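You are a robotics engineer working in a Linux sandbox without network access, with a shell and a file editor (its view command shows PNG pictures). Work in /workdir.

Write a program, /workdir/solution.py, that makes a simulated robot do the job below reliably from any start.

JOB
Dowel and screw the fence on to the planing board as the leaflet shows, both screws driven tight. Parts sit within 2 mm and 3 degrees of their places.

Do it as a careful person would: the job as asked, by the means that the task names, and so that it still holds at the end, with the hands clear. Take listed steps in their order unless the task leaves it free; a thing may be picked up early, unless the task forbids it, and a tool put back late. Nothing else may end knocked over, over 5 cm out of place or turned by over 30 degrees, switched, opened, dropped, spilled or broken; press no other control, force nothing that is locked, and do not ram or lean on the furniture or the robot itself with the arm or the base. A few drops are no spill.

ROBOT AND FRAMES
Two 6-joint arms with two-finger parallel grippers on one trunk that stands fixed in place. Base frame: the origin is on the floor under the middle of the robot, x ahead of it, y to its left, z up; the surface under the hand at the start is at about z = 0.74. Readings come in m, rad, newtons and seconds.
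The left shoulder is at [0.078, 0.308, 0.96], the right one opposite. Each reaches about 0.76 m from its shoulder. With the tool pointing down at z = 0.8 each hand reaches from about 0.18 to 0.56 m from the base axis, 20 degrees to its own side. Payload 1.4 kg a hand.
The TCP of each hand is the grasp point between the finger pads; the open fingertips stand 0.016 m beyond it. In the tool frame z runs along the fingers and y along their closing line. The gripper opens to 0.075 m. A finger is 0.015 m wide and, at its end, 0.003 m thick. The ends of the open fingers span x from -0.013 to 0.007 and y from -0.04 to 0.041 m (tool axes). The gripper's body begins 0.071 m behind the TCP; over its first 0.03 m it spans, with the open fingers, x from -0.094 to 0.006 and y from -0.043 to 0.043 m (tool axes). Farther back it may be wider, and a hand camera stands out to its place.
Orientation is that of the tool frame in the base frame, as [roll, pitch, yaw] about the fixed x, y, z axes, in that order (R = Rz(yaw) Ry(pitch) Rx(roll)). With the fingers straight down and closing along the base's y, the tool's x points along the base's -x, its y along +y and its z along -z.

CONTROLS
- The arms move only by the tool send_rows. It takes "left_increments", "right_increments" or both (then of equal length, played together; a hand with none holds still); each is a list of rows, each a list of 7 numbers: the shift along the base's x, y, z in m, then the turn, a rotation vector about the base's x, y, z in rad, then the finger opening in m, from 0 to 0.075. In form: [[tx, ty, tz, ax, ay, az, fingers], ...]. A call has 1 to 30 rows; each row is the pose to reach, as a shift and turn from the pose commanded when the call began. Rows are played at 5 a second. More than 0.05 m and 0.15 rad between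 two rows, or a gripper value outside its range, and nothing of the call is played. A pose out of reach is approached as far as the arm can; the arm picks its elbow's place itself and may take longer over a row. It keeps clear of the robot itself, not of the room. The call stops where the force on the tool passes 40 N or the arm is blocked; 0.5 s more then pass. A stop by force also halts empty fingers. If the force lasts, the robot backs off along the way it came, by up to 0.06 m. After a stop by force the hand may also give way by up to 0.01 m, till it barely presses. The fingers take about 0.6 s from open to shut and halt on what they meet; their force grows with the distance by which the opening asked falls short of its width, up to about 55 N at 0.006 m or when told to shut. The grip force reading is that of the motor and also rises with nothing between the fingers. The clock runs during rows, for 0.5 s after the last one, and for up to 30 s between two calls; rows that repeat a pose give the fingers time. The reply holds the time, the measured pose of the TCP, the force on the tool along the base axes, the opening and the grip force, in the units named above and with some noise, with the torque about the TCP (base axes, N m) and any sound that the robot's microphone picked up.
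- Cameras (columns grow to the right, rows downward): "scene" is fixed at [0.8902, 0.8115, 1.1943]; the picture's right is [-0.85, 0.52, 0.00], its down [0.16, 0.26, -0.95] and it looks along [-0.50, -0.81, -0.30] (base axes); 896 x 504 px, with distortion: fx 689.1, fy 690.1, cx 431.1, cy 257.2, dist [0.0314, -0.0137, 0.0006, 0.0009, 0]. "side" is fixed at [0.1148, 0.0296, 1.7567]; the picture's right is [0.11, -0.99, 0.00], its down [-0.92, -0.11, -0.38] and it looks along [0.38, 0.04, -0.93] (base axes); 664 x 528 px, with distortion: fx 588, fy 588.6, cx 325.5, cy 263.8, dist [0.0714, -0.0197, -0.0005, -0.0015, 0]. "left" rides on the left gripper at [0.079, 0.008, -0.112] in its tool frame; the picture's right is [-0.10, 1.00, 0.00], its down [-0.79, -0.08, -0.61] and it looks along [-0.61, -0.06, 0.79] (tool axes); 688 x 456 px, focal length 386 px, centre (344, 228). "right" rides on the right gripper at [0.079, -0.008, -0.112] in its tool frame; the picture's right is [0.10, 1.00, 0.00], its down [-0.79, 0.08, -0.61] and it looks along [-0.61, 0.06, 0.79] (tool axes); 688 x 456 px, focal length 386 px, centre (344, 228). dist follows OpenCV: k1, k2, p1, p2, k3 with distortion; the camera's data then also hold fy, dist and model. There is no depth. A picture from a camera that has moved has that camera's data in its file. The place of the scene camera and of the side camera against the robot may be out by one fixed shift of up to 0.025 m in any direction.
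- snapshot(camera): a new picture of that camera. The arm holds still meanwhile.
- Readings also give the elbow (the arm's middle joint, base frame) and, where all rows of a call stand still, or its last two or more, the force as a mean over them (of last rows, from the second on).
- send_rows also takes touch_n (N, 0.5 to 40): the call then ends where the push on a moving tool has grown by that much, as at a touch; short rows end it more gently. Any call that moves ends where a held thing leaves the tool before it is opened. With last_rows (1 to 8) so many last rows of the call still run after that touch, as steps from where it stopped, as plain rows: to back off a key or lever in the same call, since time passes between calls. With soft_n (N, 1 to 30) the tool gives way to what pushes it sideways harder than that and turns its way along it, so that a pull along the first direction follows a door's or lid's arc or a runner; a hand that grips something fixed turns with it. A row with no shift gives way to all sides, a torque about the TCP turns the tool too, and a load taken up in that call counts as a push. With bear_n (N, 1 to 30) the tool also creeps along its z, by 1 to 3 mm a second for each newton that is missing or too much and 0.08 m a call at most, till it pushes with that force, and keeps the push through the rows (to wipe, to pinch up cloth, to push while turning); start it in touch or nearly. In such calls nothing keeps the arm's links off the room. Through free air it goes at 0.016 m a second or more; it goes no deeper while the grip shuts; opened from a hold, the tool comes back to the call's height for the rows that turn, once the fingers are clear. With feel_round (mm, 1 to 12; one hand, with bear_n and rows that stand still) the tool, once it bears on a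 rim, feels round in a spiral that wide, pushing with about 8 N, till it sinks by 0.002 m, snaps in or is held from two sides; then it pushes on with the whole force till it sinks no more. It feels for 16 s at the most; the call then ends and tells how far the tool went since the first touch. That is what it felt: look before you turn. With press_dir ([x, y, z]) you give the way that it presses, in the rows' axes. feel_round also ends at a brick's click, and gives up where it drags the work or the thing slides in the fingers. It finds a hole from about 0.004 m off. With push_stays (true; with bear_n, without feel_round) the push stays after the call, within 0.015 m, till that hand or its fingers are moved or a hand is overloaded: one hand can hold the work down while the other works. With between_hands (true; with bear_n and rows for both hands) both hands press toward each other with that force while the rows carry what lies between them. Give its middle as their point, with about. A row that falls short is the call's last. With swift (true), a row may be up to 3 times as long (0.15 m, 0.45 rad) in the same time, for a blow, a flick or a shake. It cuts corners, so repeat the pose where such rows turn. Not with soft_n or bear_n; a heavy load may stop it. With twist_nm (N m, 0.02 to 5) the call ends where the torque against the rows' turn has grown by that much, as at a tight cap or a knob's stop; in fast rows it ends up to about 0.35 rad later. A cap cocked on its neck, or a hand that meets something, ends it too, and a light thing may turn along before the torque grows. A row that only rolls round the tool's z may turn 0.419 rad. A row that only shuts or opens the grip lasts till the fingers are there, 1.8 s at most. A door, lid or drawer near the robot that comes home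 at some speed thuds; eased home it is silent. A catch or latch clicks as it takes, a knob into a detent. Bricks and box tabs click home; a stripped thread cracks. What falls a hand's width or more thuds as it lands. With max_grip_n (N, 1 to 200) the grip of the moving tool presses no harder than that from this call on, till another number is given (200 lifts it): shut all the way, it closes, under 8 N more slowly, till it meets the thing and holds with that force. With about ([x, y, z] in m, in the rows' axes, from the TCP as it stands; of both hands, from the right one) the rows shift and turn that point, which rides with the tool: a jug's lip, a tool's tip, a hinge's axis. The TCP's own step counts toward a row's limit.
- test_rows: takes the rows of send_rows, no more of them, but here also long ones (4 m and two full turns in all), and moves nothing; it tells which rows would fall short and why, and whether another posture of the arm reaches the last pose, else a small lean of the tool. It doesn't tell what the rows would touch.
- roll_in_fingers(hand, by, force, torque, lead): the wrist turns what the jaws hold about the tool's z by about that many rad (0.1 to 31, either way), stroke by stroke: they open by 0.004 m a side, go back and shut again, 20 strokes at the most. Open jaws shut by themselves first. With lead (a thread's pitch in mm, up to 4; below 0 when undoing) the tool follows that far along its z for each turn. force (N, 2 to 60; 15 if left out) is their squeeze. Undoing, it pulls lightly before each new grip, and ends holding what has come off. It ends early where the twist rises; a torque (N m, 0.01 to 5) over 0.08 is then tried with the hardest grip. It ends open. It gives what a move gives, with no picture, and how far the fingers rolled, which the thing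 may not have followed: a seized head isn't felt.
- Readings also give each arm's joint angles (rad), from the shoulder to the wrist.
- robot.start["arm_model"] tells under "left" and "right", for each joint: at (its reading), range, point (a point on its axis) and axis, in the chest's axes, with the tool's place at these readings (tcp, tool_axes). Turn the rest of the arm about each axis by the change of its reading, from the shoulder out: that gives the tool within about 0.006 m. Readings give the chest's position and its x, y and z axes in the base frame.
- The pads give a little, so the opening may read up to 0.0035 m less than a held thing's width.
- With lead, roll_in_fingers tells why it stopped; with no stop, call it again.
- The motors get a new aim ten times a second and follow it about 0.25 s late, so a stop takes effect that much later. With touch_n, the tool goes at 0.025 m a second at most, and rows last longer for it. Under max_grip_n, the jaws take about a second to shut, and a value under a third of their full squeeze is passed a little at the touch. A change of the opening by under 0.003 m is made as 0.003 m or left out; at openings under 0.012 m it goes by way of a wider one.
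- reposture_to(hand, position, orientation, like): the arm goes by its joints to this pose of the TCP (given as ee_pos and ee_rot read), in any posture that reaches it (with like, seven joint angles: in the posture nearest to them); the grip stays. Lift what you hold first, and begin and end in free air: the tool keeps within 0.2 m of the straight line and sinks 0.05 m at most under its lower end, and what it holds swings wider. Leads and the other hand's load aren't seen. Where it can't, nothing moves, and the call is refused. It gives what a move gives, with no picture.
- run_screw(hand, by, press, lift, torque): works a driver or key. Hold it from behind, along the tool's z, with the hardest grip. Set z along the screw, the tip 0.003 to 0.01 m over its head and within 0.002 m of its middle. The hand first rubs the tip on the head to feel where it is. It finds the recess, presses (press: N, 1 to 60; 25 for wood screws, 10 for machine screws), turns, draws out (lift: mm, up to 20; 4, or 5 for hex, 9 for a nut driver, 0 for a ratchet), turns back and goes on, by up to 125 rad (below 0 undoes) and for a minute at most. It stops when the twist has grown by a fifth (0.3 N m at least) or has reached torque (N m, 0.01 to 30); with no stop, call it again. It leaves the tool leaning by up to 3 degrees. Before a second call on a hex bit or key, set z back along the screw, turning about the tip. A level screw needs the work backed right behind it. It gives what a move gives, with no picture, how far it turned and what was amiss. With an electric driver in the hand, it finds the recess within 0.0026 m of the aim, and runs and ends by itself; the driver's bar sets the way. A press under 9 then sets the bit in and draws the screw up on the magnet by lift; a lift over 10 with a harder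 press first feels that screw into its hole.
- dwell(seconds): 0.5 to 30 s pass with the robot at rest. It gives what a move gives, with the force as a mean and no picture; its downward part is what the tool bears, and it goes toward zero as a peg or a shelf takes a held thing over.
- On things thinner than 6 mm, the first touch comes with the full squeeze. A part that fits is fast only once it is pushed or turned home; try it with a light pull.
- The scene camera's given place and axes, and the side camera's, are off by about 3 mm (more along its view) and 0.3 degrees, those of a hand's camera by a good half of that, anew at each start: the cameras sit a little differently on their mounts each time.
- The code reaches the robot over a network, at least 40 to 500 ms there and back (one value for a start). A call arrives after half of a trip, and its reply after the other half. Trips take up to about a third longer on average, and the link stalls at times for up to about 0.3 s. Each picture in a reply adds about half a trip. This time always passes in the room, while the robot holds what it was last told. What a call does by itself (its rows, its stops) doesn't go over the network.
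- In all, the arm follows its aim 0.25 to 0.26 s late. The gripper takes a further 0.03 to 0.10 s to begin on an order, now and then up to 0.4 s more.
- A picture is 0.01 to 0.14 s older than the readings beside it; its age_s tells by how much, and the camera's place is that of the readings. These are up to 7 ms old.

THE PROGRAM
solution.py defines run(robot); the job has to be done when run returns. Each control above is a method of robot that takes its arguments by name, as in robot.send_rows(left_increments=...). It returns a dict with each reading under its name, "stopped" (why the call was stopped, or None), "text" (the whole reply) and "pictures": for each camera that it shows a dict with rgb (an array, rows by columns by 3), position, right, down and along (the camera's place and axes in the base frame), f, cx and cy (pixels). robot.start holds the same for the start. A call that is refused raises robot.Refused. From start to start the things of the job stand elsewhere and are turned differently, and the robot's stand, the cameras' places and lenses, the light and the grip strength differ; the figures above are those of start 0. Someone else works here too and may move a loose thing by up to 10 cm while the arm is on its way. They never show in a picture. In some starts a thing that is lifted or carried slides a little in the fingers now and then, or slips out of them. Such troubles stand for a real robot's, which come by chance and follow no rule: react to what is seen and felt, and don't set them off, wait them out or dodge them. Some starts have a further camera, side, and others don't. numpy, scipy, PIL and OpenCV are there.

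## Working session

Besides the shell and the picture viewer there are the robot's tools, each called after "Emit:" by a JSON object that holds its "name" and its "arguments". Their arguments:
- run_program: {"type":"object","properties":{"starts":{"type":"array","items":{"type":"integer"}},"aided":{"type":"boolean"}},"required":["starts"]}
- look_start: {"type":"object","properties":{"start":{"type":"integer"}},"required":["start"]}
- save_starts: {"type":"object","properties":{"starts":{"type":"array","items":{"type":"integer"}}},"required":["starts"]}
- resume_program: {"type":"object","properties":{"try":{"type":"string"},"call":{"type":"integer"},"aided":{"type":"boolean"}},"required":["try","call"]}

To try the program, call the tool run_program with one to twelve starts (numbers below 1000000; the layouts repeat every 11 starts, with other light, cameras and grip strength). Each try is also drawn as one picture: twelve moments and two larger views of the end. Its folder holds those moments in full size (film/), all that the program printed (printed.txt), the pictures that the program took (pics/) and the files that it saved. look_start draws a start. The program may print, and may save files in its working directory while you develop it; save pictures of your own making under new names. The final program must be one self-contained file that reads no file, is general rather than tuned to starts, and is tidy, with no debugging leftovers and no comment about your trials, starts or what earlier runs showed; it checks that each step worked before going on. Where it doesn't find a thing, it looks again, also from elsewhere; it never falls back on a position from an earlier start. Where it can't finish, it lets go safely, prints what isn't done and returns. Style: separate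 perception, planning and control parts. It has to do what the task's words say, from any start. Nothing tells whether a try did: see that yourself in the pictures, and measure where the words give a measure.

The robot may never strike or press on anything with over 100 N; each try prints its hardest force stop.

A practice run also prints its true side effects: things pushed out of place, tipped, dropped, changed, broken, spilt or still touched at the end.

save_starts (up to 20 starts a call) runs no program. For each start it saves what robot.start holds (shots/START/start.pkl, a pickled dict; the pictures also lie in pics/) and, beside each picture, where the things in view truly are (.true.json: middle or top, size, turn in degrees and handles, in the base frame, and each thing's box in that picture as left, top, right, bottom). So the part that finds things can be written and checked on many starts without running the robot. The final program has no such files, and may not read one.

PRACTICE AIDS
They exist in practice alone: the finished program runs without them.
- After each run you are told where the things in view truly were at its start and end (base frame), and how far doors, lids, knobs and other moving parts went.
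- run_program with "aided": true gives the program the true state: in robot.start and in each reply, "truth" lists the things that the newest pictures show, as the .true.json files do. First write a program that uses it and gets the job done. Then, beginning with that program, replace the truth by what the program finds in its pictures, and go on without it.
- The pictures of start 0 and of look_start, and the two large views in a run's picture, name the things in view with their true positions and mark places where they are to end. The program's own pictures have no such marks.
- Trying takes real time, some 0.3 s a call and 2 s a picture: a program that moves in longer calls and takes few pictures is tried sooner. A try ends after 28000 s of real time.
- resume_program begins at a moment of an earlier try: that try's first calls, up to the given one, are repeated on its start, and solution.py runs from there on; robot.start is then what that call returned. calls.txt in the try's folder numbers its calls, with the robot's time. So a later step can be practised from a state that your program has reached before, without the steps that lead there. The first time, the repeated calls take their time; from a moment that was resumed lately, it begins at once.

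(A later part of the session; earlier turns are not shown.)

View /workdir/v/m.png

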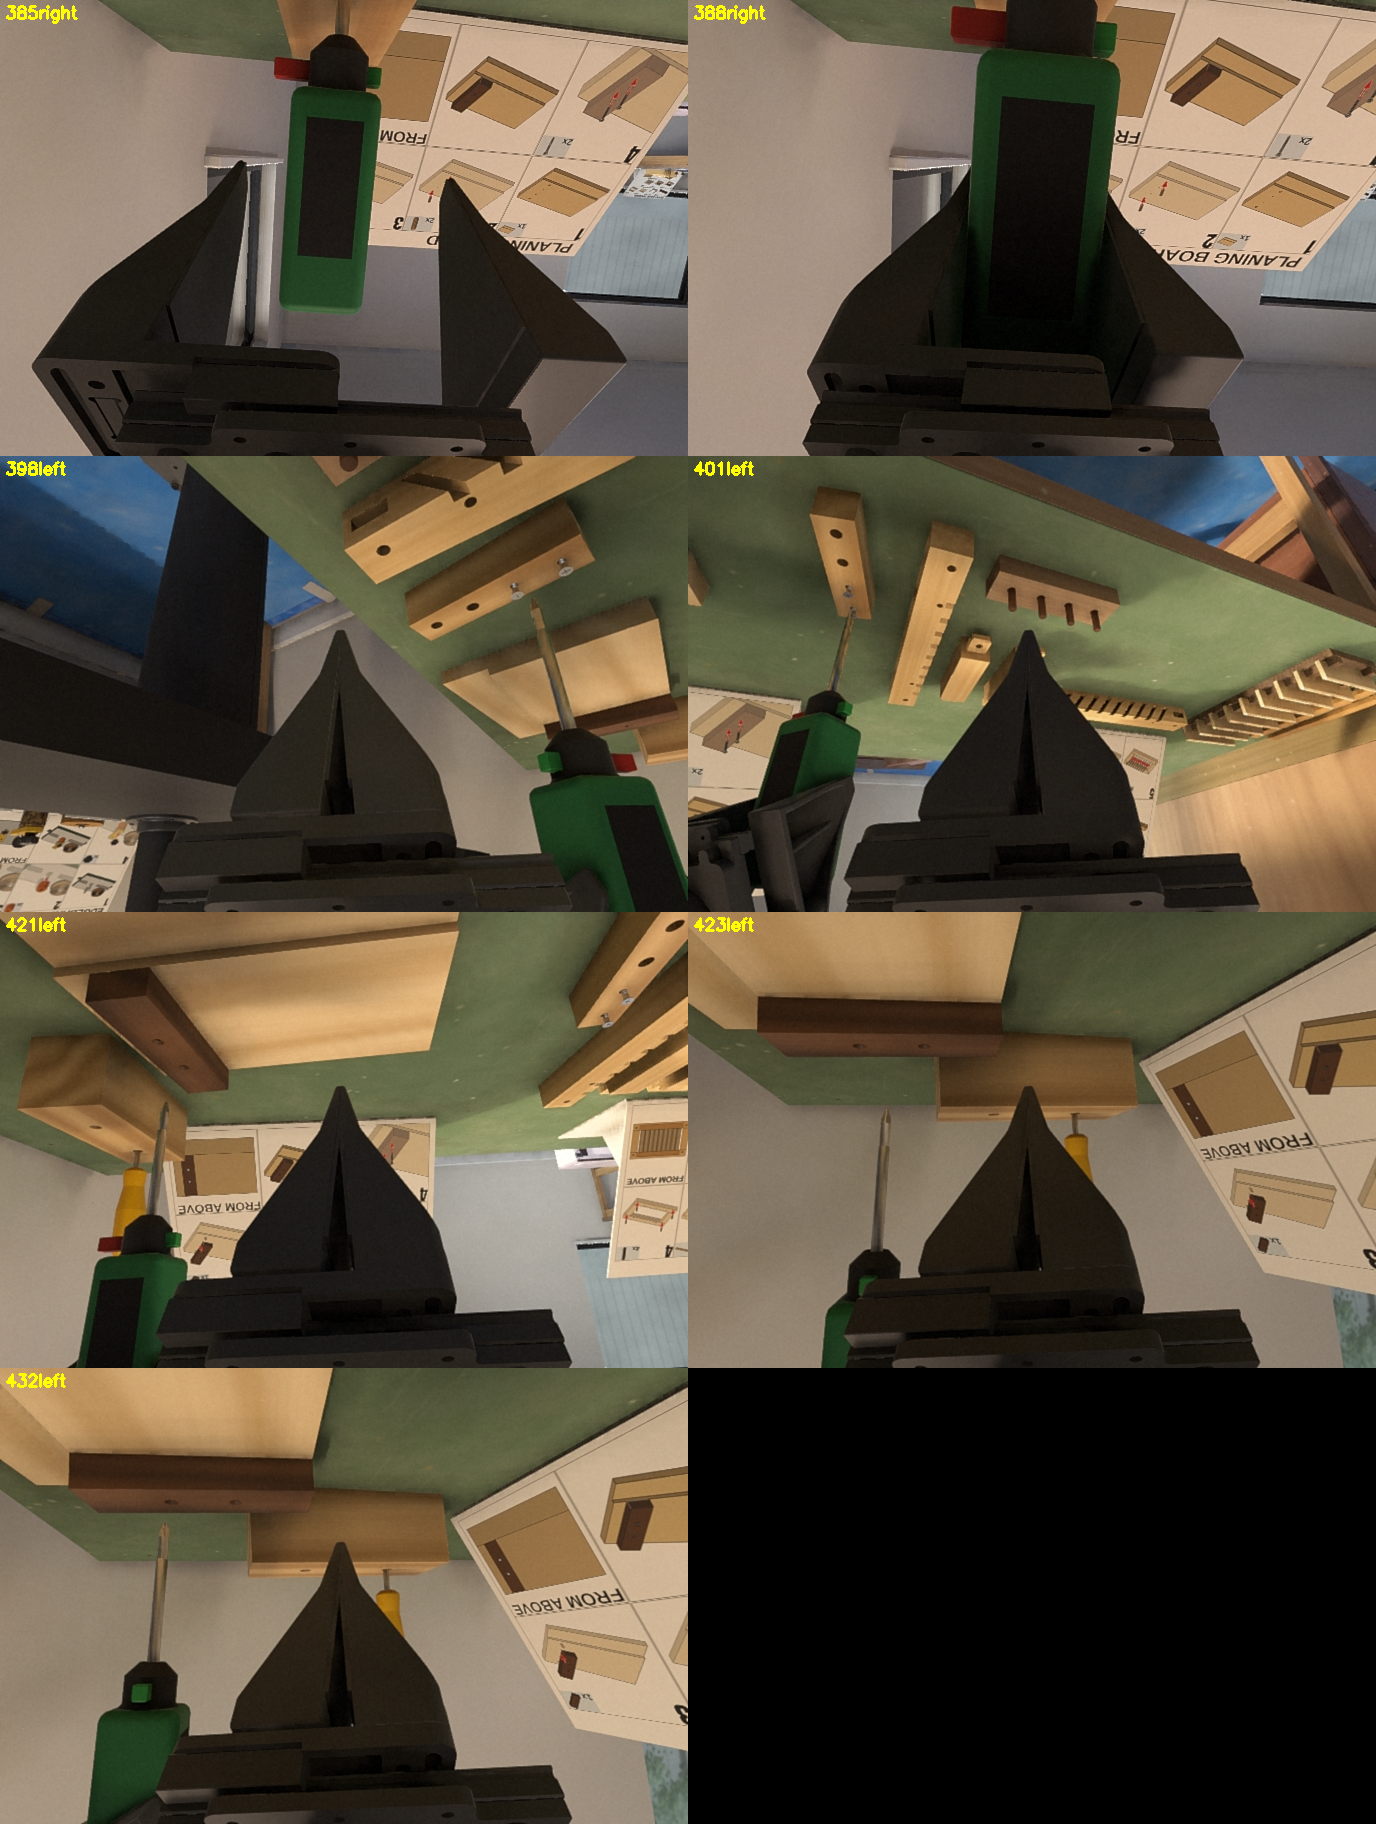

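```bash
cd /workdir; wc -l src/*.py dev/*.py; cat src/00_head.py src/10_arm.py
```

```text
   144 src/00_head.py
   219 src/10_arm.py
   353 src/20_view.py
   281 src/22_things.py
   160 src/24_scene.py
   289 src/30_plan.py
   197 src/40_hand.py
   166 src/45_crew.py
   295 src/50_job.py
     6 dev/build.py
    23 dev/e1.py
     8 dev/e10.py
     6 dev/e11.py
    12 dev/e12.py
    32 dev/e13.py
    41 dev/e14.py
    20 dev/e2.py
    15 dev/e3.py
    15 dev/e4.py
    18 dev/e5.py
    10 dev/e6.py
    23 dev/e7.py
     8 dev/e8.py
    14 dev/e9.py
     6 dev/ed.py
    13 dev/fr.py
    75 dev/harness.py
    55 dev/kin.py
    17 dev/log.py
    15 dev/mont.py
    62 dev/off.py
  2104 dev/sol.py
    98 dev/vis0.py
    37 dev/xp.py
  4837 total
"""Dowel and screw the fence on to the planing board.

The file has five parts: geometry, the arm's model, perception, planning and
control. The steps of the job follow at the end.
"""
import functools
import itertools

import cv2
import numpy as np
from scipy import ndimage
from scipy.optimize import least_squares
from scipy.spatial.transform import Rotation

DEG = np.pi / 180
UP = np.array([0.0, 0.0, 1.0])
TABLE = 0.74
HOVER = 0.035


class Trouble(Exception):
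    """A step did not work out."""


# =============================================================================
# Geometry
# =============================================================================

def rot_x(a):
    c, s = np.cos(a), np.sin(a)
    return np.array([[1, 0, 0], [0, c, -s], [0, s, c]])


def rot_y(a):
    c, s = np.cos(a), np.sin(a)
    return np.array([[c, 0, s], [0, 1, 0], [-s, 0, c]])


def rot_z(a):
    c, s = np.cos(a), np.sin(a)
    return np.array([[c, -s, 0], [s, c, 0], [0, 0, 1]])


def rot_exp(vector):
    return cv2.Rodrigues(np.array(vector, float))[0]


def rot_log(matrix):
    return Rotation.from_matrix(matrix).as_rotvec()


def pose(rotation=np.eye(3), place=(0, 0, 0)):
    out = np.eye(4)
    out[:3, :3] = rotation
    out[:3, 3] = place
    return out


def flat_pose(x, y, yaw, z=TABLE):
    return pose(rot_z(yaw), (x, y, z))


def inverse(frame):
    return pose(frame[:3, :3].T, -frame[:3, :3].T @ frame[:3, 3])


def apply(frame, points):
    return np.asarray(points, float) @ frame[:3, :3].T + frame[:3, 3]


def twist_exp(twist):
    return pose(rot_exp(twist[3:]), twist[:3])


def twist_log(frame):
    return np.r_[frame[:3, 3], rot_log(frame[:3, :3])]


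def shifted(frame, shift):
    return pose(frame[:3, :3], frame[:3, 3] + shift)


def raised(frame, height):
    return shifted(frame, UP * height)


def difference(a, b):
    """The shift and the turn, in the base's axes, that take pose b to pose a."""
    return np.r_[a[:3, 3] - b[:3, 3], rot_log(a[:3, :3] @ b[:3, :3].T)]


def moved(frame, change):
    return pose(rot_exp(change[3:]) @ frame[:3, :3], frame[:3, 3] + change[:3])


def blend(a, b, share):
    turn = rot_exp(share * rot_log(b[:3, :3] @ a[:3, :3].T))
    return pose(turn @ a[:3, :3], a[:3, 3] + share * (b[:3, 3] - a[:3, 3]))


def gap(a, b):
    """Distance and angle between two poses."""
    return norm(a[:3, 3] - b[:3, 3]), norm(rot_log(a[:3, :3] @ b[:3, :3].T))


def yaw_of(frame):
    return np.arctan2(frame[1, 0], frame[0, 0])


def wrap(angle, period=2 * np.pi):
    return (angle + period / 2) % period - period / 2


def norm(vector):
    return float(np.linalg.norm(vector))


def unit(vectors):
    vectors = np.asarray(vectors, float)
    return vectors / (np.linalg.norm(vectors, axis=-1, keepdims=True) + 1e-12)


def turn_between(a, b):
    """The least rotation that takes direction a to direction b."""
    axis = np.cross(a, b)
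    return rot_exp(unit(axis) * np.arctan2(norm(axis), np.dot(a, b)))


def adjoint(frame):
    """Takes a twist about the frame's origin and axes into the parent frame."""
    rotation = frame[:3, :3]
    lever = np.cross(frame[:3, 3], rotation.T).T
    return np.block([[rotation, lever], [np.zeros((3, 3)), rotation]])


def spread(shift, turn):
    """Covariance of a twist, from standard deviations in m and rad."""
    return np.diag(np.r_[np.ones(3) * shift, np.ones(3) * turn] ** 2)


def aim(yaw, tilt=0.0, side=0.0):
    """Tool orientation: fingers down, swung forward along yaw by tilt and to its left by side."""
    return rot_z(yaw) @ rot_x(side) @ rot_y(-tilt) @ np.diag([-1.0, 1.0, -1.0])


# =============================================================================
# The arm's model: kinematics, and what separates the true pose from the reading
# =============================================================================

# The hand in the tool frame. A finger is given slice by slice: z, thickness, far x. Its near side is flat.
FINGER = np.array([[0.0175, 0.0014, 0.003], [0.0160, 0.0028, -0.002], [-0.009, 0.006, -0.026],
                   [-0.034, 0.017, -0.052], [-0.052, 0.024, -0.072], [-0.070, 0.025, -0.094]])
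FINGER_NEAR = 0.0065
FINGERTIP = np.array([FINGER_NEAR, 0.0, 0.016])
FINGER_END = np.array([0.004, 0.0, 0.0175])
PALM = -0.060
CAMERA = np.array([0.079, 0.0, -0.112])


class Kinematics:
    """Closed-form kinematics. Joints: base, shoulder, elbow, wrist pitch, wrist yaw, roll."""

    TOOL = np.array([[0.0, 0, 1], [0, 1, 0], [-1, 0, 0]])
    MASSES = (1.5, 1.0, 0.5, 1.0)

    def __init__(self, model, chest):
        used = [0, 1, 3, 4, 5, 6]
        rest = np.array([0, 0, np.pi / 2, 0, np.pi / 2, 0])
        at, limits, points, axes = (np.array(model[k], float)[used] for k in ("at", "range", "point", "axis"))
        chain, joints = pose(place=chest), []
        for turn, point, axis in zip(rest - at, points, unit(axes)):
            joints.append(apply(chain, point))
            rotation = rot_exp(axis * turn)
            chain = chain @ pose(rotation, point - rotation @ point)
        tcp = apply(chain, model["tcp"])
        self.base = np.r_[joints[0][:2], joints[1][2]]
        self.shoulder = joints[1][0] - joints[0][0]
        self.upper = joints[2][2] - joints[1][2]
        self.fore = (joints[3] - joints[2])[[0, 2]]
        self.straight = np.arctan2(self.fore[1], self.fore[0]) + 0.03
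        self.wrist = joints[4][0] - joints[3][0]
        self.hand = np.array([joints[3][2] - tcp[2], 0, tcp[0] - joints[4][0]])
        sense = np.sign(axes[0][2])
        limits[4] = np.pi / 2 - limits[4]
        limits = np.sort(limits * np.array([sense, 1, 1, 1, sense, sense])[:, None])
        self.low, self.high = limits.T

    def chain(self, q):
        """The tool's pose, and a point and an axis for each joint."""
        turn = rot_z(q[0])
        slope = q[1] + q[2] - np.pi / 2
        pitched = turn @ rot_y(slope + q[3])
        shoulder = self.base + turn[:, 0] * self.shoulder
        elbow = shoulder + turn @ rot_y(q[1])[:, 2] * self.upper
        wrist = elbow + turn @ rot_y(slope) @ [self.fore[0], 0, self.fore[1]]
        centre = wrist + pitched[:, 0] * self.wrist
        rotation = pitched @ rot_z(q[4]) @ rot_x(q[5]) @ self.TOOL
        points = np.array([self.base, shoulder, elbow, wrist, centre, centre])
        axes = np.array([UP, turn[:, 1], turn[:, 1], turn[:, 1], pitched[:, 2], rotation[:, 2]])
        return pose(rotation, centre + rotation @ self.hand), points, axes

    def forward(self, q):
        return self.chain(q)[0]

    def solve(self, tool):
        """Joint angles for a pose, and the length that the arm could still stretch."""
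        centre = tool[:3, 3] - tool[:3, :3] @ self.hand - self.base
        azimuth = np.arctan2(centre[1], centre[0])
        m = rot_z(-azimuth) @ tool[:3, :3] @ self.TOOL.T
        pitch = np.arctan2(-m[2, 0], m[0, 0])
        x = np.hypot(centre[0], centre[1]) - self.shoulder - self.wrist * np.cos(pitch)
        z = centre[2] + self.wrist * np.sin(pitch)
        a, b, span = self.upper, np.hypot(*self.fore), np.hypot(x, z)
        bend = np.arccos(min(1, max(-1, (span ** 2 - a * a - b * b) / (2 * a * b))))
        shoulder = np.pi / 2 - np.arctan2(z, x) - np.arctan2(b * np.sin(bend), a + b * np.cos(bend))
        elbow = bend + np.arctan2(self.fore[1], self.fore[0])
        q = np.array([azimuth, shoulder, elbow, pitch - shoulder - elbow + np.pi / 2,
                      np.arcsin(min(1, max(-1, m[1, 0]))), np.arctan2(-m[1, 2], m[1, 1])])
        return q, a + b - span

    def joints(self, tool):
        return self.solve(tool)[0]

    def margin(self, q):
        """How far the joints are from their stops."""
        return min(np.min(q - self.low), np.min(self.high - q))

    def weight_torques(self, q):
        """What the arm's own weight does to each joint."""
        _, points, axes = self.chain(q)
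        centres = [(points[1] + points[2]) / 2, (points[2] + points[3]) / 2, points[4], points[4] + 0.055 * axes[5]]
        carried = np.array(self.MASSES) * (np.array([1, 2, 3, 5]) >= np.arange(6)[:, None])
        lever = carried @ np.array(centres) - carried.sum(1)[:, None] * points
        return 9.81 * (axes[:, 1] * lever[:, 0] - axes[:, 0] * lever[:, 1])

    def load_torques(self, q, loads):
        """What loads do to each joint. A load is a force in the base's axes and its point in the tool frame."""
        tool, points, axes = self.chain(q)
        return sum((np.sum(np.cross(apply(tool, point) - points, force) * axes, 1) for force, point in loads), np.zeros(6))


class Posture:
    """An arm's state: the joints' readings, where each stands in its play, and the loads on the tool."""

    def __init__(self, side, joints, slack, loads=()):
        self.side, self.joints, self.slack, self.loads = side, joints, slack, loads


class Calibration:
    """Estimates what separates each tool's true pose from its reading, from sightings of the bed and the fingertips.

    An arm's terms are its base's shift and turn, its wrist's offsets and sag, and its camera's shift and turn.
    """

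    BASE, WRIST, SAG, MOUNT = slice(0, 6), slice(6, 9), slice(9, 11), slice(11, 17)
    MEAN = np.r_[np.zeros(9), 0.5 * DEG, 0.33 * DEG, np.zeros(6)]
    SPREAD = np.r_[[0.0045] * 3, [0.5 * DEG] * 3, [1.5 * DEG] * 3, [0.15 * DEG] * 2, [0.0015] * 3, [0.15 * DEG] * 3]
    ARM_SAG = np.array([0.025, 0.13]) * DEG
    PLAY = 0.15 * DEG
    NOISE = spread(0.0006, 0.08 * DEG)

    def __init__(self, kinematics):
        self.kinematics = kinematics
        self.terms = {side: self.MEAN.copy() for side in kinematics}
        self.marks = []
        self.sightings = []
        self.fingertips = {}
        self.bench_colours = {}
        self.misfit = 0.0

    def _torques(self, posture):
        arm = self.kinematics[posture.side]
        return arm.weight_torques(posture.joints) + arm.load_torques(posture.joints, posture.loads)

    def _bend(self, slack, torques, terms):
        """True angles less readings. A joint under torque lies at that end of its play."""
        leaning = np.clip(torques / 0.12, -1, 1)
        play = leaning * self.PLAY + (1 - np.abs(leaning)) * slack
        return play + np.r_[0, self.ARM_SAG, terms[self.SAG], 0] * torques + np.r_[0, 0, 0, terms[self.WRIST]]

    def _base(self, side, terms):
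        point = self.kinematics[side].base
        return pose(place=point) @ twist_exp(terms[self.BASE]) @ pose(place=-point)

    def _true(self, posture, torques, terms):
        bent = posture.joints + self._bend(posture.slack, torques, terms)
        return self._base(posture.side, terms) @ self.kinematics[posture.side].forward(bent)

    def true(self, posture):
        """Where the tool truly is."""
        return self._true(posture, self._torques(posture), self.terms[posture.side])

    def base(self, side):
        return self._base(side, self.terms[side])

    def nominal(self, side, true):
        """A true pose as seen from the arm's own base."""
        return inverse(self.base(side)) @ true

    def joints(self, side, true, slack=np.zeros(6), loads=()):
        """The readings at which the tool truly has this pose."""
        terms = self.terms[side]
        bent = self.kinematics[side].joints(self.nominal(side, true))
        return bent - self._bend(slack, self._torques(Posture(side, bent, slack, loads)), terms)

    def room(self, side, true):
        """How far inside the workspace a true pose lies, in m; 0.1 rad to a joint's stop counts as 0.01."""
        arm = self.kinematics[side]
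        q, stretch = arm.solve(self.nominal(side, true))
        q[3:] -= self.terms[side][self.WRIST]
        return min(stretch, 0.1 * arm.margin(q))

    def mount(self, side, given):
        return given @ twist_exp(self.terms[side][self.MOUNT])

    def count(self, side):
        return sum(sighting[0].side == side for sighting in self.sightings)

    def add_fingertips(self, view, pixel):
        self.fingertips[view.side] = (view.given_mount, (pixel - view.centre) / view.focal)
        self._take(self._solve(self.sightings, self.marks))

    def add_bed(self, view, fit):
        """Takes in a fit of the bed and gives the bed's pose. Where the fit can't be reconciled, the bed was moved."""
        covariance = np.linalg.inv(fit.information + np.linalg.inv(spread(0.1, 0.5))) + self.NOISE
        sighting = (view.posture, self._torques(view.posture), view.given_mount, inverse(view.mount) @ fit.in_tool,
                    np.linalg.inv(np.linalg.cholesky(covariance)))
        elsewhere = self.marks + [np.r_[fit.world[:2, 3], yaw_of(fit.world)]]
        options = []
        for marks, penalty in ((self.marks, 0), (elsewhere, 35)):
            if marks and not (options and options[0][0] < self.misfit + 35):
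                sightings = self.sightings + [(*sighting, len(marks) - 1)]
                found = self._solve(sightings, marks)
                options.append((2 * found.cost + penalty, sightings, found))
        _, self.sightings, found = min(options, key=lambda option: option[0])
        self._take(found)
        return flat_pose(*self.marks[-1])

    def _unpack(self, x):
        count = 2 * len(self.MEAN)
        return dict(zip(self.kinematics, x[:count].reshape(2, -1))), x[count:].reshape(-1, 3)

    def _take(self, found):
        self.terms, marks = self._unpack(found.x)
        self.marks, self.misfit = list(marks), 2 * found.cost

    def _solve(self, sightings, guesses):
        def residuals(x):
            terms, marks = self._unpack(x)
            out = [(values - self.MEAN) / self.SPREAD for values in terms.values()]
            out.append((marks.ravel() - np.ravel(guesses)) / 0.5)
            for side, (given, ray) in self.fingertips.items():
                tip = apply(inverse(given @ twist_exp(terms[side][self.MOUNT])), FINGERTIP)
                out.append((tip[:2] / tip[2] - ray) / (0.002, 0.004))
            for posture, torques, given, seen, weight, mark in sightings:
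                own = terms[posture.side]
                bed = given @ twist_exp(own[self.MOUNT]) @ seen
                error = weight @ twist_log(bed @ inverse(flat_pose(*marks[mark])) @ self._true(posture, torques, own))
                out.append(error / (1 + error @ error / 50) ** 0.25)
            return np.concatenate(out)

        start = np.r_[np.ravel(list(self.terms.values())), np.ravel(guesses)]
        return least_squares(residuals, start, x_scale=0.01, method="lm", ftol=1e-3, xtol=1e-5)
```

```bash
cd /workdir; cat src/20_view.py
```

```text
# =============================================================================
# Perception: pictures, and fitting the edges of known shapes to them
# =============================================================================

def sample(image, pixels):
    """Bilinear lookup at an array of (column, row) pairs."""
    pixels = np.asarray(pixels, np.float32)
    flat = pixels.reshape(-1, 2)
    padded = np.zeros((-(-len(flat) // 1024) * 1024 or 1024, 2), np.float32)
    padded[:len(flat)] = flat
    found = cv2.remap(image, padded.reshape(-1, 1024, 2), None, cv2.INTER_LINEAR, borderMode=cv2.BORDER_REPLICATE)
    return found.reshape((-1,) + image.shape[2:])[:len(flat)].reshape(pixels.shape[:-1] + image.shape[2:])


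def grow(mask, pixels):
    disc = cv2.getStructuringElement(cv2.MORPH_ELLIPSE, (2 * pixels + 1, 2 * pixels + 1))
    return cv2.dilate(mask.astype(np.uint8), disc) > 0


class View:
    """A hand camera's picture, with its colours told apart and the camera's calibrated pose."""

    def __init__(self, picture, read, posture, opening, calibration):
        self.side, self.posture, self.opening, self.calibration = posture.side, posture, opening, calibration
        self.rgb = picture["rgb"].astype(np.float32)
        self.linear = (self.rgb / 255) ** 2.2
        self.focal = picture["f"]
        self.centre = np.array([picture["cx"], picture["cy"]]) - 0.5
        self.size = np.array(self.rgb.shape[1::-1])
        u, _, v = np.linalg.svd(np.c_[picture["right"], picture["down"], picture["along"]])
        self.given_mount = inverse(read) @ pose(u @ v, picture["position"])
        self.update()
        self.gripper = self._gripper_mask()
        self.hidden = grow(self.gripper, 5)
        self._classify()

    def update(self):
        """Takes over the latest calibration."""
        self.tool = self.calibration.true(self.posture)
        self.mount = self.calibration.mount(self.side, self.given_mount)
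        self.camera = self.tool @ self.mount

    def pixels(self, in_camera):
        return self.focal * in_camera[..., :2] / np.maximum(in_camera[..., 2:], 1e-3) + self.centre

    def project(self, points):
        return self.pixels(apply(inverse(self.camera), points))

    def project_held(self, in_tool):
        return self.pixels(apply(inverse(self.mount), in_tool))

    def rays(self, pixels):
        flat = (np.asarray(pixels, float) - self.centre) / self.focal
        return unit(np.concatenate([flat, np.ones_like(flat[..., :1])], -1)) @ self.camera[:3, :3].T

    def on_level(self, pixels, height):
        """The points at that height which the pixels show."""
        rays = self.rays(pixels)
        return self.camera[:3, 3] + rays * ((height - self.camera[2, 3]) / np.minimum(rays[..., 2:], -1e-3))

    def shows(self, pixels, border=3):
        inside = np.all((pixels >= border) & (pixels <= self.size - 1 - border), -1)
        return inside & (sample(self.hidden.astype(np.float32), pixels) < 0.5)

    def outline(self, pixels):
        """Mask of the convex hull of some pixels."""
        mask = np.zeros(self.rgb.shape[:2], np.uint8)
        corners = np.round(np.clip(np.reshape(pixels, (-1, 2)), -4000, 4000)).astype(np.int32)
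        cv2.fillConvexPoly(mask, cv2.convexHull(corners), 1)
        return mask > 0

    def _gripper_mask(self):
        mask = self.outline(self.project_held(list(itertools.product((-0.094, FINGER_NEAR), (-0.046, 0.046), (-0.09, PALM)))))
        for sign in (-1, 1):
            for slab in zip(FINGER, FINGER[1:]):
                corners = [(x, sign * (self.opening / 2 + y), z)
                           for z, thick, far in slab for x in (far, FINGER_NEAR) for y in (0, thick)]
                mask |= self.outline(self.project_held(corners))
        return mask

    def _classify(self):
        """Colours as log ratios against the bench's green, which takes out the camera's cast."""
        smooth = cv2.GaussianBlur(self.rgb, (0, 0), 0.9) + 4
        red, blue = np.log(smooth[..., 0] / smooth[..., 1]), np.log(smooth[..., 2] / smooth[..., 1])
        palm = self.project_held(np.mgrid[0.006:0.007:1, -0.03:0.03:30j, -0.08:-0.072:6j].reshape(3, -1).T)
        guess = (np.array([np.median(sample(red, palm)) - 0.17, np.median(sample(blue, palm)) - 0.23]),
                 3 * np.median(sample(smooth[..., 1].copy(), palm)))
        green, level = self.calibration.bench_colours.get(self.side, guess)
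        for _ in range(5):
            near = (np.hypot(red - green[0], blue - green[1]) < 0.08) & ~self.hidden
            if near.sum() > 1500:
                green = np.array([red[near].mean(), blue[near].mean()])
                level = np.median(smooth[..., 1][near])
        if near.sum() > 40000 and self.tool[2, 2] < -0.95:
            self.calibration.bench_colours.setdefault(self.side, (green, level))
        self.red, self.blue = red - green[0], blue - green[1]
        self.light = np.log(smooth[..., 1] / level)
        seen = ~self.gripper
        self.bench = seen & (np.abs(self.red) < 0.11) & (self.blue < 0.16) & (self.blue > -0.3)
        self.floor = seen & (self.blue > 0.4) & (self.red < 0.1)
        self.bare = self.bench | self.floor
        self.timber = seen & (self.red > 0.16) & (self.blue < 0.2)
        self.walnut = self.timber & (self.red + 0.85 * self.blue > 0.365) & (self.red > 0.25) & (self.light < 0.35)
        self.wood = self.timber & ~self.walnut
        self.steel = seen & (self.blue > 0.09) & (self.red > 0.08) & (self.red - self.blue < 0.16) & (self.light > 0)
        self.green = seen & (self.red < -0.3) & (self.blue < 0.1)


class Shape:
    """Points along the sharp edges of a solid. Each has the normal of the face it bounds and a way out of that face."""

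    def __init__(self):
        self.points, self.normals, self.outward = (np.zeros((0, 3)) for _ in range(3))
        self.rim = np.zeros(0, bool)
        self.sharp = True

    def _add(self, points, normal, outward, rim):
        self.points = np.r_[self.points, points]
        self.normals = np.r_[self.normals, np.broadcast_to(normal, points.shape)]
        self.outward = np.r_[self.outward, np.broadcast_to(outward, points.shape)]
        self.rim = np.r_[self.rim, np.full(len(points), rim)]

    def edge(self, a, b, normal, outward, pitch=0.005):
        count = max(3, int(norm(np.subtract(b, a)) / pitch))
        share = (np.arange(count)[:, None] + 0.5) / count
        self._add(np.add(a, share * np.subtract(b, a)), normal, outward, False)

    def face(self, low, high, normal, pitch=0.005, skip=()):
        """The four edges of an axis-parallel face."""
        axes = [k for k in range(3) if normal[k] == 0]
        for across, along in (axes, axes[::-1]):
            for sign, level in ((-1, low[across]), (1, high[across])):
                a, b, outward = np.array(low, float), np.array(high, float), np.eye(3)[across] * sign
                a[across] = b[across] = level
                if not any(np.allclose(outward, way) for way in skip):
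                    self.edge(a, b, normal, outward, pitch)

    def creases(self, eye):
        """Which points lie between two faces that the eye sees."""
        return self.sharp & (np.sum(unit(eye - self.points) * self.outward, 1) > 0.2)

    def hole(self, centre, radius, count=12):
        angles = np.arange(count) * 2 * np.pi / count
        ring = np.c_[np.cos(angles), np.sin(angles), np.zeros(count)]
        self._add(np.add(centre, radius * ring), UP, -ring, True)

    @classmethod
    def box(cls, size, holes=(), pitch=0.004):
        """A box that stands on the origin, with holes (x, radius) along the middle of its top."""
        shape = cls()
        x, y, z = size * (0.5, 0.5, 1)
        shape.face((-x, -y, z), (x, y, z), UP, pitch)
        for sign in (-1, 1):
            shape.face((sign * x, -y, 0), (sign * x, y, z), (sign, 0, 0), 2 * pitch, skip=[UP])
            shape.face((-x, sign * y, 0), (x, sign * y, z), (0, sign, 0), 2 * pitch, skip=[UP])
        for along, radius in holes:
            shape.hole((along, 0, z), radius)
        return shape

    @classmethod
    def rod(cls, eye, radius, length):
        """The outline of a round rod along x, as an eye at that place sees it."""
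        shape, axis = cls(), np.array([1.0, 0, 0])
        shape.sharp = False
        toward = unit(eye * (0, 1, 1))
        side = np.cross(axis, toward)
        angles = np.linspace(-1, 1, 5)[:, None]
        for sign in (-1, 1):
            half = axis * (length / 2 - 0.001)
            shape.edge(sign * radius * side - half, sign * radius * side + half, toward, sign * side, 0.002)
            ring = np.cos(angles) * toward + np.sin(angles) * side
            end = sign * axis * (length / 2 - 0.0004)
            if sign * unit(eye - end)[0] > 0.1:
                shape._add(end - radius * ring, sign * axis, -ring, False)
            else:
                shape._add(end + radius * ring, ring, sign * axis, False)
        return shape


class Fit:
    """A shape's pose in the tool frame, and how well the picture bears it out."""

    def __init__(self, view, in_tool, information, expected, matched, scatter):
        self.in_tool, self.information, self.world = in_tool, information, view.tool @ in_tool
        self.expected, self.matched, self.scatter = expected, matched, scatter
        self.share = matched / max(expected, 1)
        self.score = matched * self.share


def find_edges(view, pixels, across, reach, inside, outside):
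    """Looks along each normal for the step from an inside to an outside mask; gives its offset and whether it was found."""
    steps = np.arange(-reach - 3, reach + 3.01, 0.5)
    line = pixels[:, None] + steps[None, :, None] * across[:, None]
    along = across[:, None, ::-1] * [1, -1]
    colour = sum(sample(view.linear, line + k * along) for k in (-1, 0, 1)) / 3
    change = colour[:, 2:] - colour[:, :-2]
    root = np.sqrt(colour + 1e-3)
    strength = np.linalg.norm(root[:, 2:] - root[:, :-2], axis=-1)
    peak = np.zeros_like(strength, bool)
    peak[:, 5:-5] = (strength[:, 5:-5] >= strength[:, 4:-6]) & (strength[:, 5:-5] >= strength[:, 6:-4])
    middle = line[:, 1:-1]
    peak &= sample(inside, middle - 2.2 * across[:, None]) > 0.5
    peak &= sample(outside, middle + 2.2 * across[:, None]) > 0.5
    score = peak * np.minimum(strength, 0.15) * np.exp(-0.5 * (steps[1:-1] / reach) ** 2)
    best, rows = np.clip(np.argmax(score, 1), 4, score.shape[1] - 5), np.arange(len(pixels))
    window = change[rows[:, None], best[:, None] + np.arange(-4, 5)]
    weights = np.einsum("nkc,nc->nk", window, unit(window[:, 4]))
    weights = np.maximum(weights - 0.35 * weights[:, 4:5], 0)
    weights[:, 5:] *= np.cumprod(weights[:, 5:] > 0, 1)
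    weights[:, 3::-1] *= np.cumprod(weights[:, 3::-1] > 0, 1)
    offset = steps[1:-1][best] + 0.5 * (weights @ np.arange(-4, 5)) / (weights.sum(1) + 1e-12)
    return offset, (score[rows, best] > 0) & (strength[rows, best] > 0.018)


def fit_shape(view, shape, in_tool, covariance, inside, outside=None, reaches=(8, 5, 3, 2, 2), covered=None):
    """Refines a shape's pose in the tool frame from its edges, with a Gaussian prior on a twist about the TCP."""
    prior, start = np.linalg.inv(covariance), in_tool
    to_camera = inverse(view.mount)
    inside = inside.astype(np.float32)
    outside = np.ones_like(inside) if outside is None else outside.astype(np.float32)
    anything = np.ones_like(inside)
    for reach in reaches:
        frame = to_camera @ in_tool
        points = apply(frame, shape.points)
        normals, outward = shape.normals @ frame[:3, :3].T, shape.outward @ frame[:3, :3].T
        pixels = view.pixels(points)
        tangent = unit(view.pixels(points + 1e-4 * np.cross(normals, outward)) - pixels)
        across = tangent[:, ::-1] * [1, -1]
        across *= np.sign(np.sum((view.pixels(points + 1e-4 * outward) - pixels) * across, 1))[:, None]
        use = (np.sum(unit(points) * normals, 1) < -0.08) & (points[:, 2] > 0.03) & view.shows(pixels)
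        use &= ~shape.rim | (reach <= 3)
        if covered is not None:
            use &= sample(covered.astype(np.float32), pixels) < 0.5
        if use.sum() < 6:
            return Fit(view, start, np.zeros((6, 6)), int(use.sum()), 0, 9.0)
        crease = shape.creases(apply(inverse(frame), np.zeros(3)))
        pixels, across, kind = pixels[use], across[use], np.where(shape.rim, 2, crease)[use]
        offset, found = np.zeros(len(kind)), np.zeros(len(kind), bool)
        for index in np.unique(kind):
            some = kind == index
            beyond = (outside, inside, anything)[index]
            offset[some], found[some] = find_edges(view, pixels[some], across[some], reach, inside, beyond)
        edges = pixels + offset[:, None] * across
        found &= view.shows(edges)
        for _ in range(3):
            held = apply(in_tool, shape.points[use])
            seen = apply(to_camera, held)
            miss = np.sum((view.pixels(seen) - edges) * across, 1)
            pull = np.c_[across, -np.sum(across * seen[:, :2], 1) / seen[:, 2]] * (view.focal / seen[:, 2:]) @ to_camera[:3, :3]
            jacobian = np.c_[pull, np.cross(held, pull)]
            weight = found / (1 + (miss / (0.25 * reach)) ** 2) / 0.5 ** 2
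            information = jacobian.T @ (jacobian * weight[:, None])
            gradient = jacobian.T @ (weight * miss) + prior @ twist_log(in_tool @ inverse(start))
            in_tool = twist_exp(-np.linalg.solve(information + prior, gradient)) @ in_tool
    good = found & (np.abs(miss) < 0.9)
    fit = Fit(view, in_tool, information, int(use.sum()), int(good.sum()), np.median(np.abs(miss[found])) if found.any() else 9.0)
    fit.edges, fit.good = edges, good
    return fit


def align_roughly(view, shape, in_tool, covariance, evidence, margin):
    """Cross-entropy search for the pose at which the outline has evidence inside it and none outside."""
    random = np.random.default_rng(0)
    to_camera, mean, prior = inverse(view.mount), np.zeros(6), np.linalg.inv(covariance)
    eye = apply(inverse(in_tool), view.mount[:3, 3])
    keep = np.flatnonzero(~shape.rim & ~shape.creases(eye) & (np.sum((eye - shape.points) * shape.normals, 1) > 0))[::2]
    scale = view.focal / norm(eye)
    for band in np.geomspace(margin, 0.003, 7):
        blurred = cv2.GaussianBlur(evidence.astype(np.float32), (0, 0), 0.4 * band * scale)
        blurred[[0, -1]] = blurred[:, [0, -1]] = 0
        twists = random.multivariate_normal(mean, covariance, 500)
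        turns = Rotation.from_rotvec(twists[:, 3:]).as_matrix()
        score = -0.5 * np.einsum("ni,ij,nj->n", twists, prior, twists)
        for sign in (1, -1):
            points = apply(in_tool, shape.points[keep] - sign * band * shape.outward[keep])
            placed = points @ turns.transpose(0, 2, 1) + twists[:, None, :3]
            score += sign * sample(blurred, view.pixels(apply(to_camera, placed))).sum(1)
        best = twists[np.argsort(-score)[:35]]
        mean, covariance = best.mean(0), 1.4 * np.cov(best.T) + 1e-12 * np.eye(6)
    return twist_exp(mean) @ in_tool


def lying(view, frame, shift, turn, doubt=1.0):
    """Covariance, in the tool frame, of a thing that lies flat: it may have slid and turned, and the arm has its doubt."""
    lever = adjoint(inverse(view.tool) @ frame)
    slide = spread((shift, shift, 0), (0, 0, turn))
    return lever @ slide @ lever.T + spread(0.0015 * doubt, 0.3 * DEG * doubt)


def locate(view, shape, frame, covariance, inside, evidence, covered=None):
    """The best fit of a shape near a pose in the base frame."""
    in_tool = inverse(view.tool) @ frame
    fit = fit_shape(view, shape, in_tool, covariance, inside, covered=covered)
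    for margin in (0.008, 0.02):
        if fit.share < 0.93:
            rough = align_roughly(view, shape, in_tool, covariance, evidence, margin)
            other = fit_shape(view, shape, rough, covariance, inside, covered=covered)
            fit = max(fit, other, key=lambda f: f.score)
    return fit


class Plan:
    """A grid over the bench, seen from above: rows run along x, columns along y."""

    CELL = 0.0025
    CORNER = np.array([0.15, -0.6])
    SHAPE = (320, 460)

    @classmethod
    def places(cls, cells):
        return cls.CORNER + cls.CELL * np.asarray(cells)

    @classmethod
    def cells(cls, points):
        return (np.asarray(points)[..., :2] - cls.CORNER) / cls.CELL

    @classmethod
    def warp(cls, view, image, height):
        """What an image of the view shows on the level at that height; zero where it shows nothing."""
        level = np.array([[0, cls.CELL, cls.CORNER[0]], [cls.CELL, 0, cls.CORNER[1]], [0, 0, height], [0, 0, 1]])
        lens = np.array([[view.focal, 0, view.centre[0]], [0, view.focal, view.centre[1]], [0, 0, 1]])
        matrix = lens @ inverse(view.camera)[:3] @ level
        rows, columns = np.ogrid[:cls.SHAPE[0], :cls.SHAPE[1]]
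        ahead = matrix[2, 0] * columns + matrix[2, 1] * rows + matrix[2, 2] > 0.02
        return ahead * cv2.warpPerspective(image.astype(np.float32), matrix, cls.SHAPE[::-1],
                                           flags=cv2.INTER_LINEAR | cv2.WARP_INVERSE_MAP)

    @classmethod
    def footprint(cls, frame, size):
        corners = apply(frame, np.array([(-1, -1, 0), (1, -1, 0), (1, 1, 0), (-1, 1, 0)]) * size / 2)
        mask = np.zeros(cls.SHAPE, np.uint8)
        cv2.fillConvexPoly(mask, np.round(16 * cls.cells(corners)[:, ::-1]).astype(np.int32), 1, shift=4)
        return mask > 0


def search_box(views, votes, size, count, height=TABLE):
    """The likeliest places for a box that lies at that height. Votes gives a view's pixels for (1) and against (-1)."""
    levels = [Plan.warp(view, votes(view), height + size[2]) for view in views]
    against = np.min(levels, 0)
    evidence = np.where(against < -0.5, against, np.max(levels, 0))[::2, ::2].astype(np.float32)
    cell, ring = 2 * Plan.CELL, 0.015
    half = int((np.hypot(*size[:2]) / 2 + 2 * ring) / cell)
    grid = np.stack(np.mgrid[-half:half + 1, -half:half + 1], -1) * cell
    yaws, scores = np.arange(-90, 90, 4) * DEG, []
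    for yaw in yaws:
        outside = np.max(np.abs(grid @ rot_z(yaw)[:2, :2]) - size[:2] / 2, -1)
        inner, outer = outside < 0, (outside > 0) & (outside < ring)
        scores.append(cv2.filter2D(evidence, -1, inner / inner.sum() - 0.5 * outer / outer.sum(), borderType=cv2.BORDER_CONSTANT))
    best, turn = np.max(scores, 0), np.argmax(scores, 0)
    peaks = np.argwhere((best == ndimage.maximum_filter(best, 7)) & (best > 0.4))
    peaks = sorted(map(tuple, peaks), key=lambda peak: -best[peak])[:count]
    return [flat_pose(*Plan.places(2 * np.array(peak)), yaws[turn[peak]], height) for peak in peaks]
```

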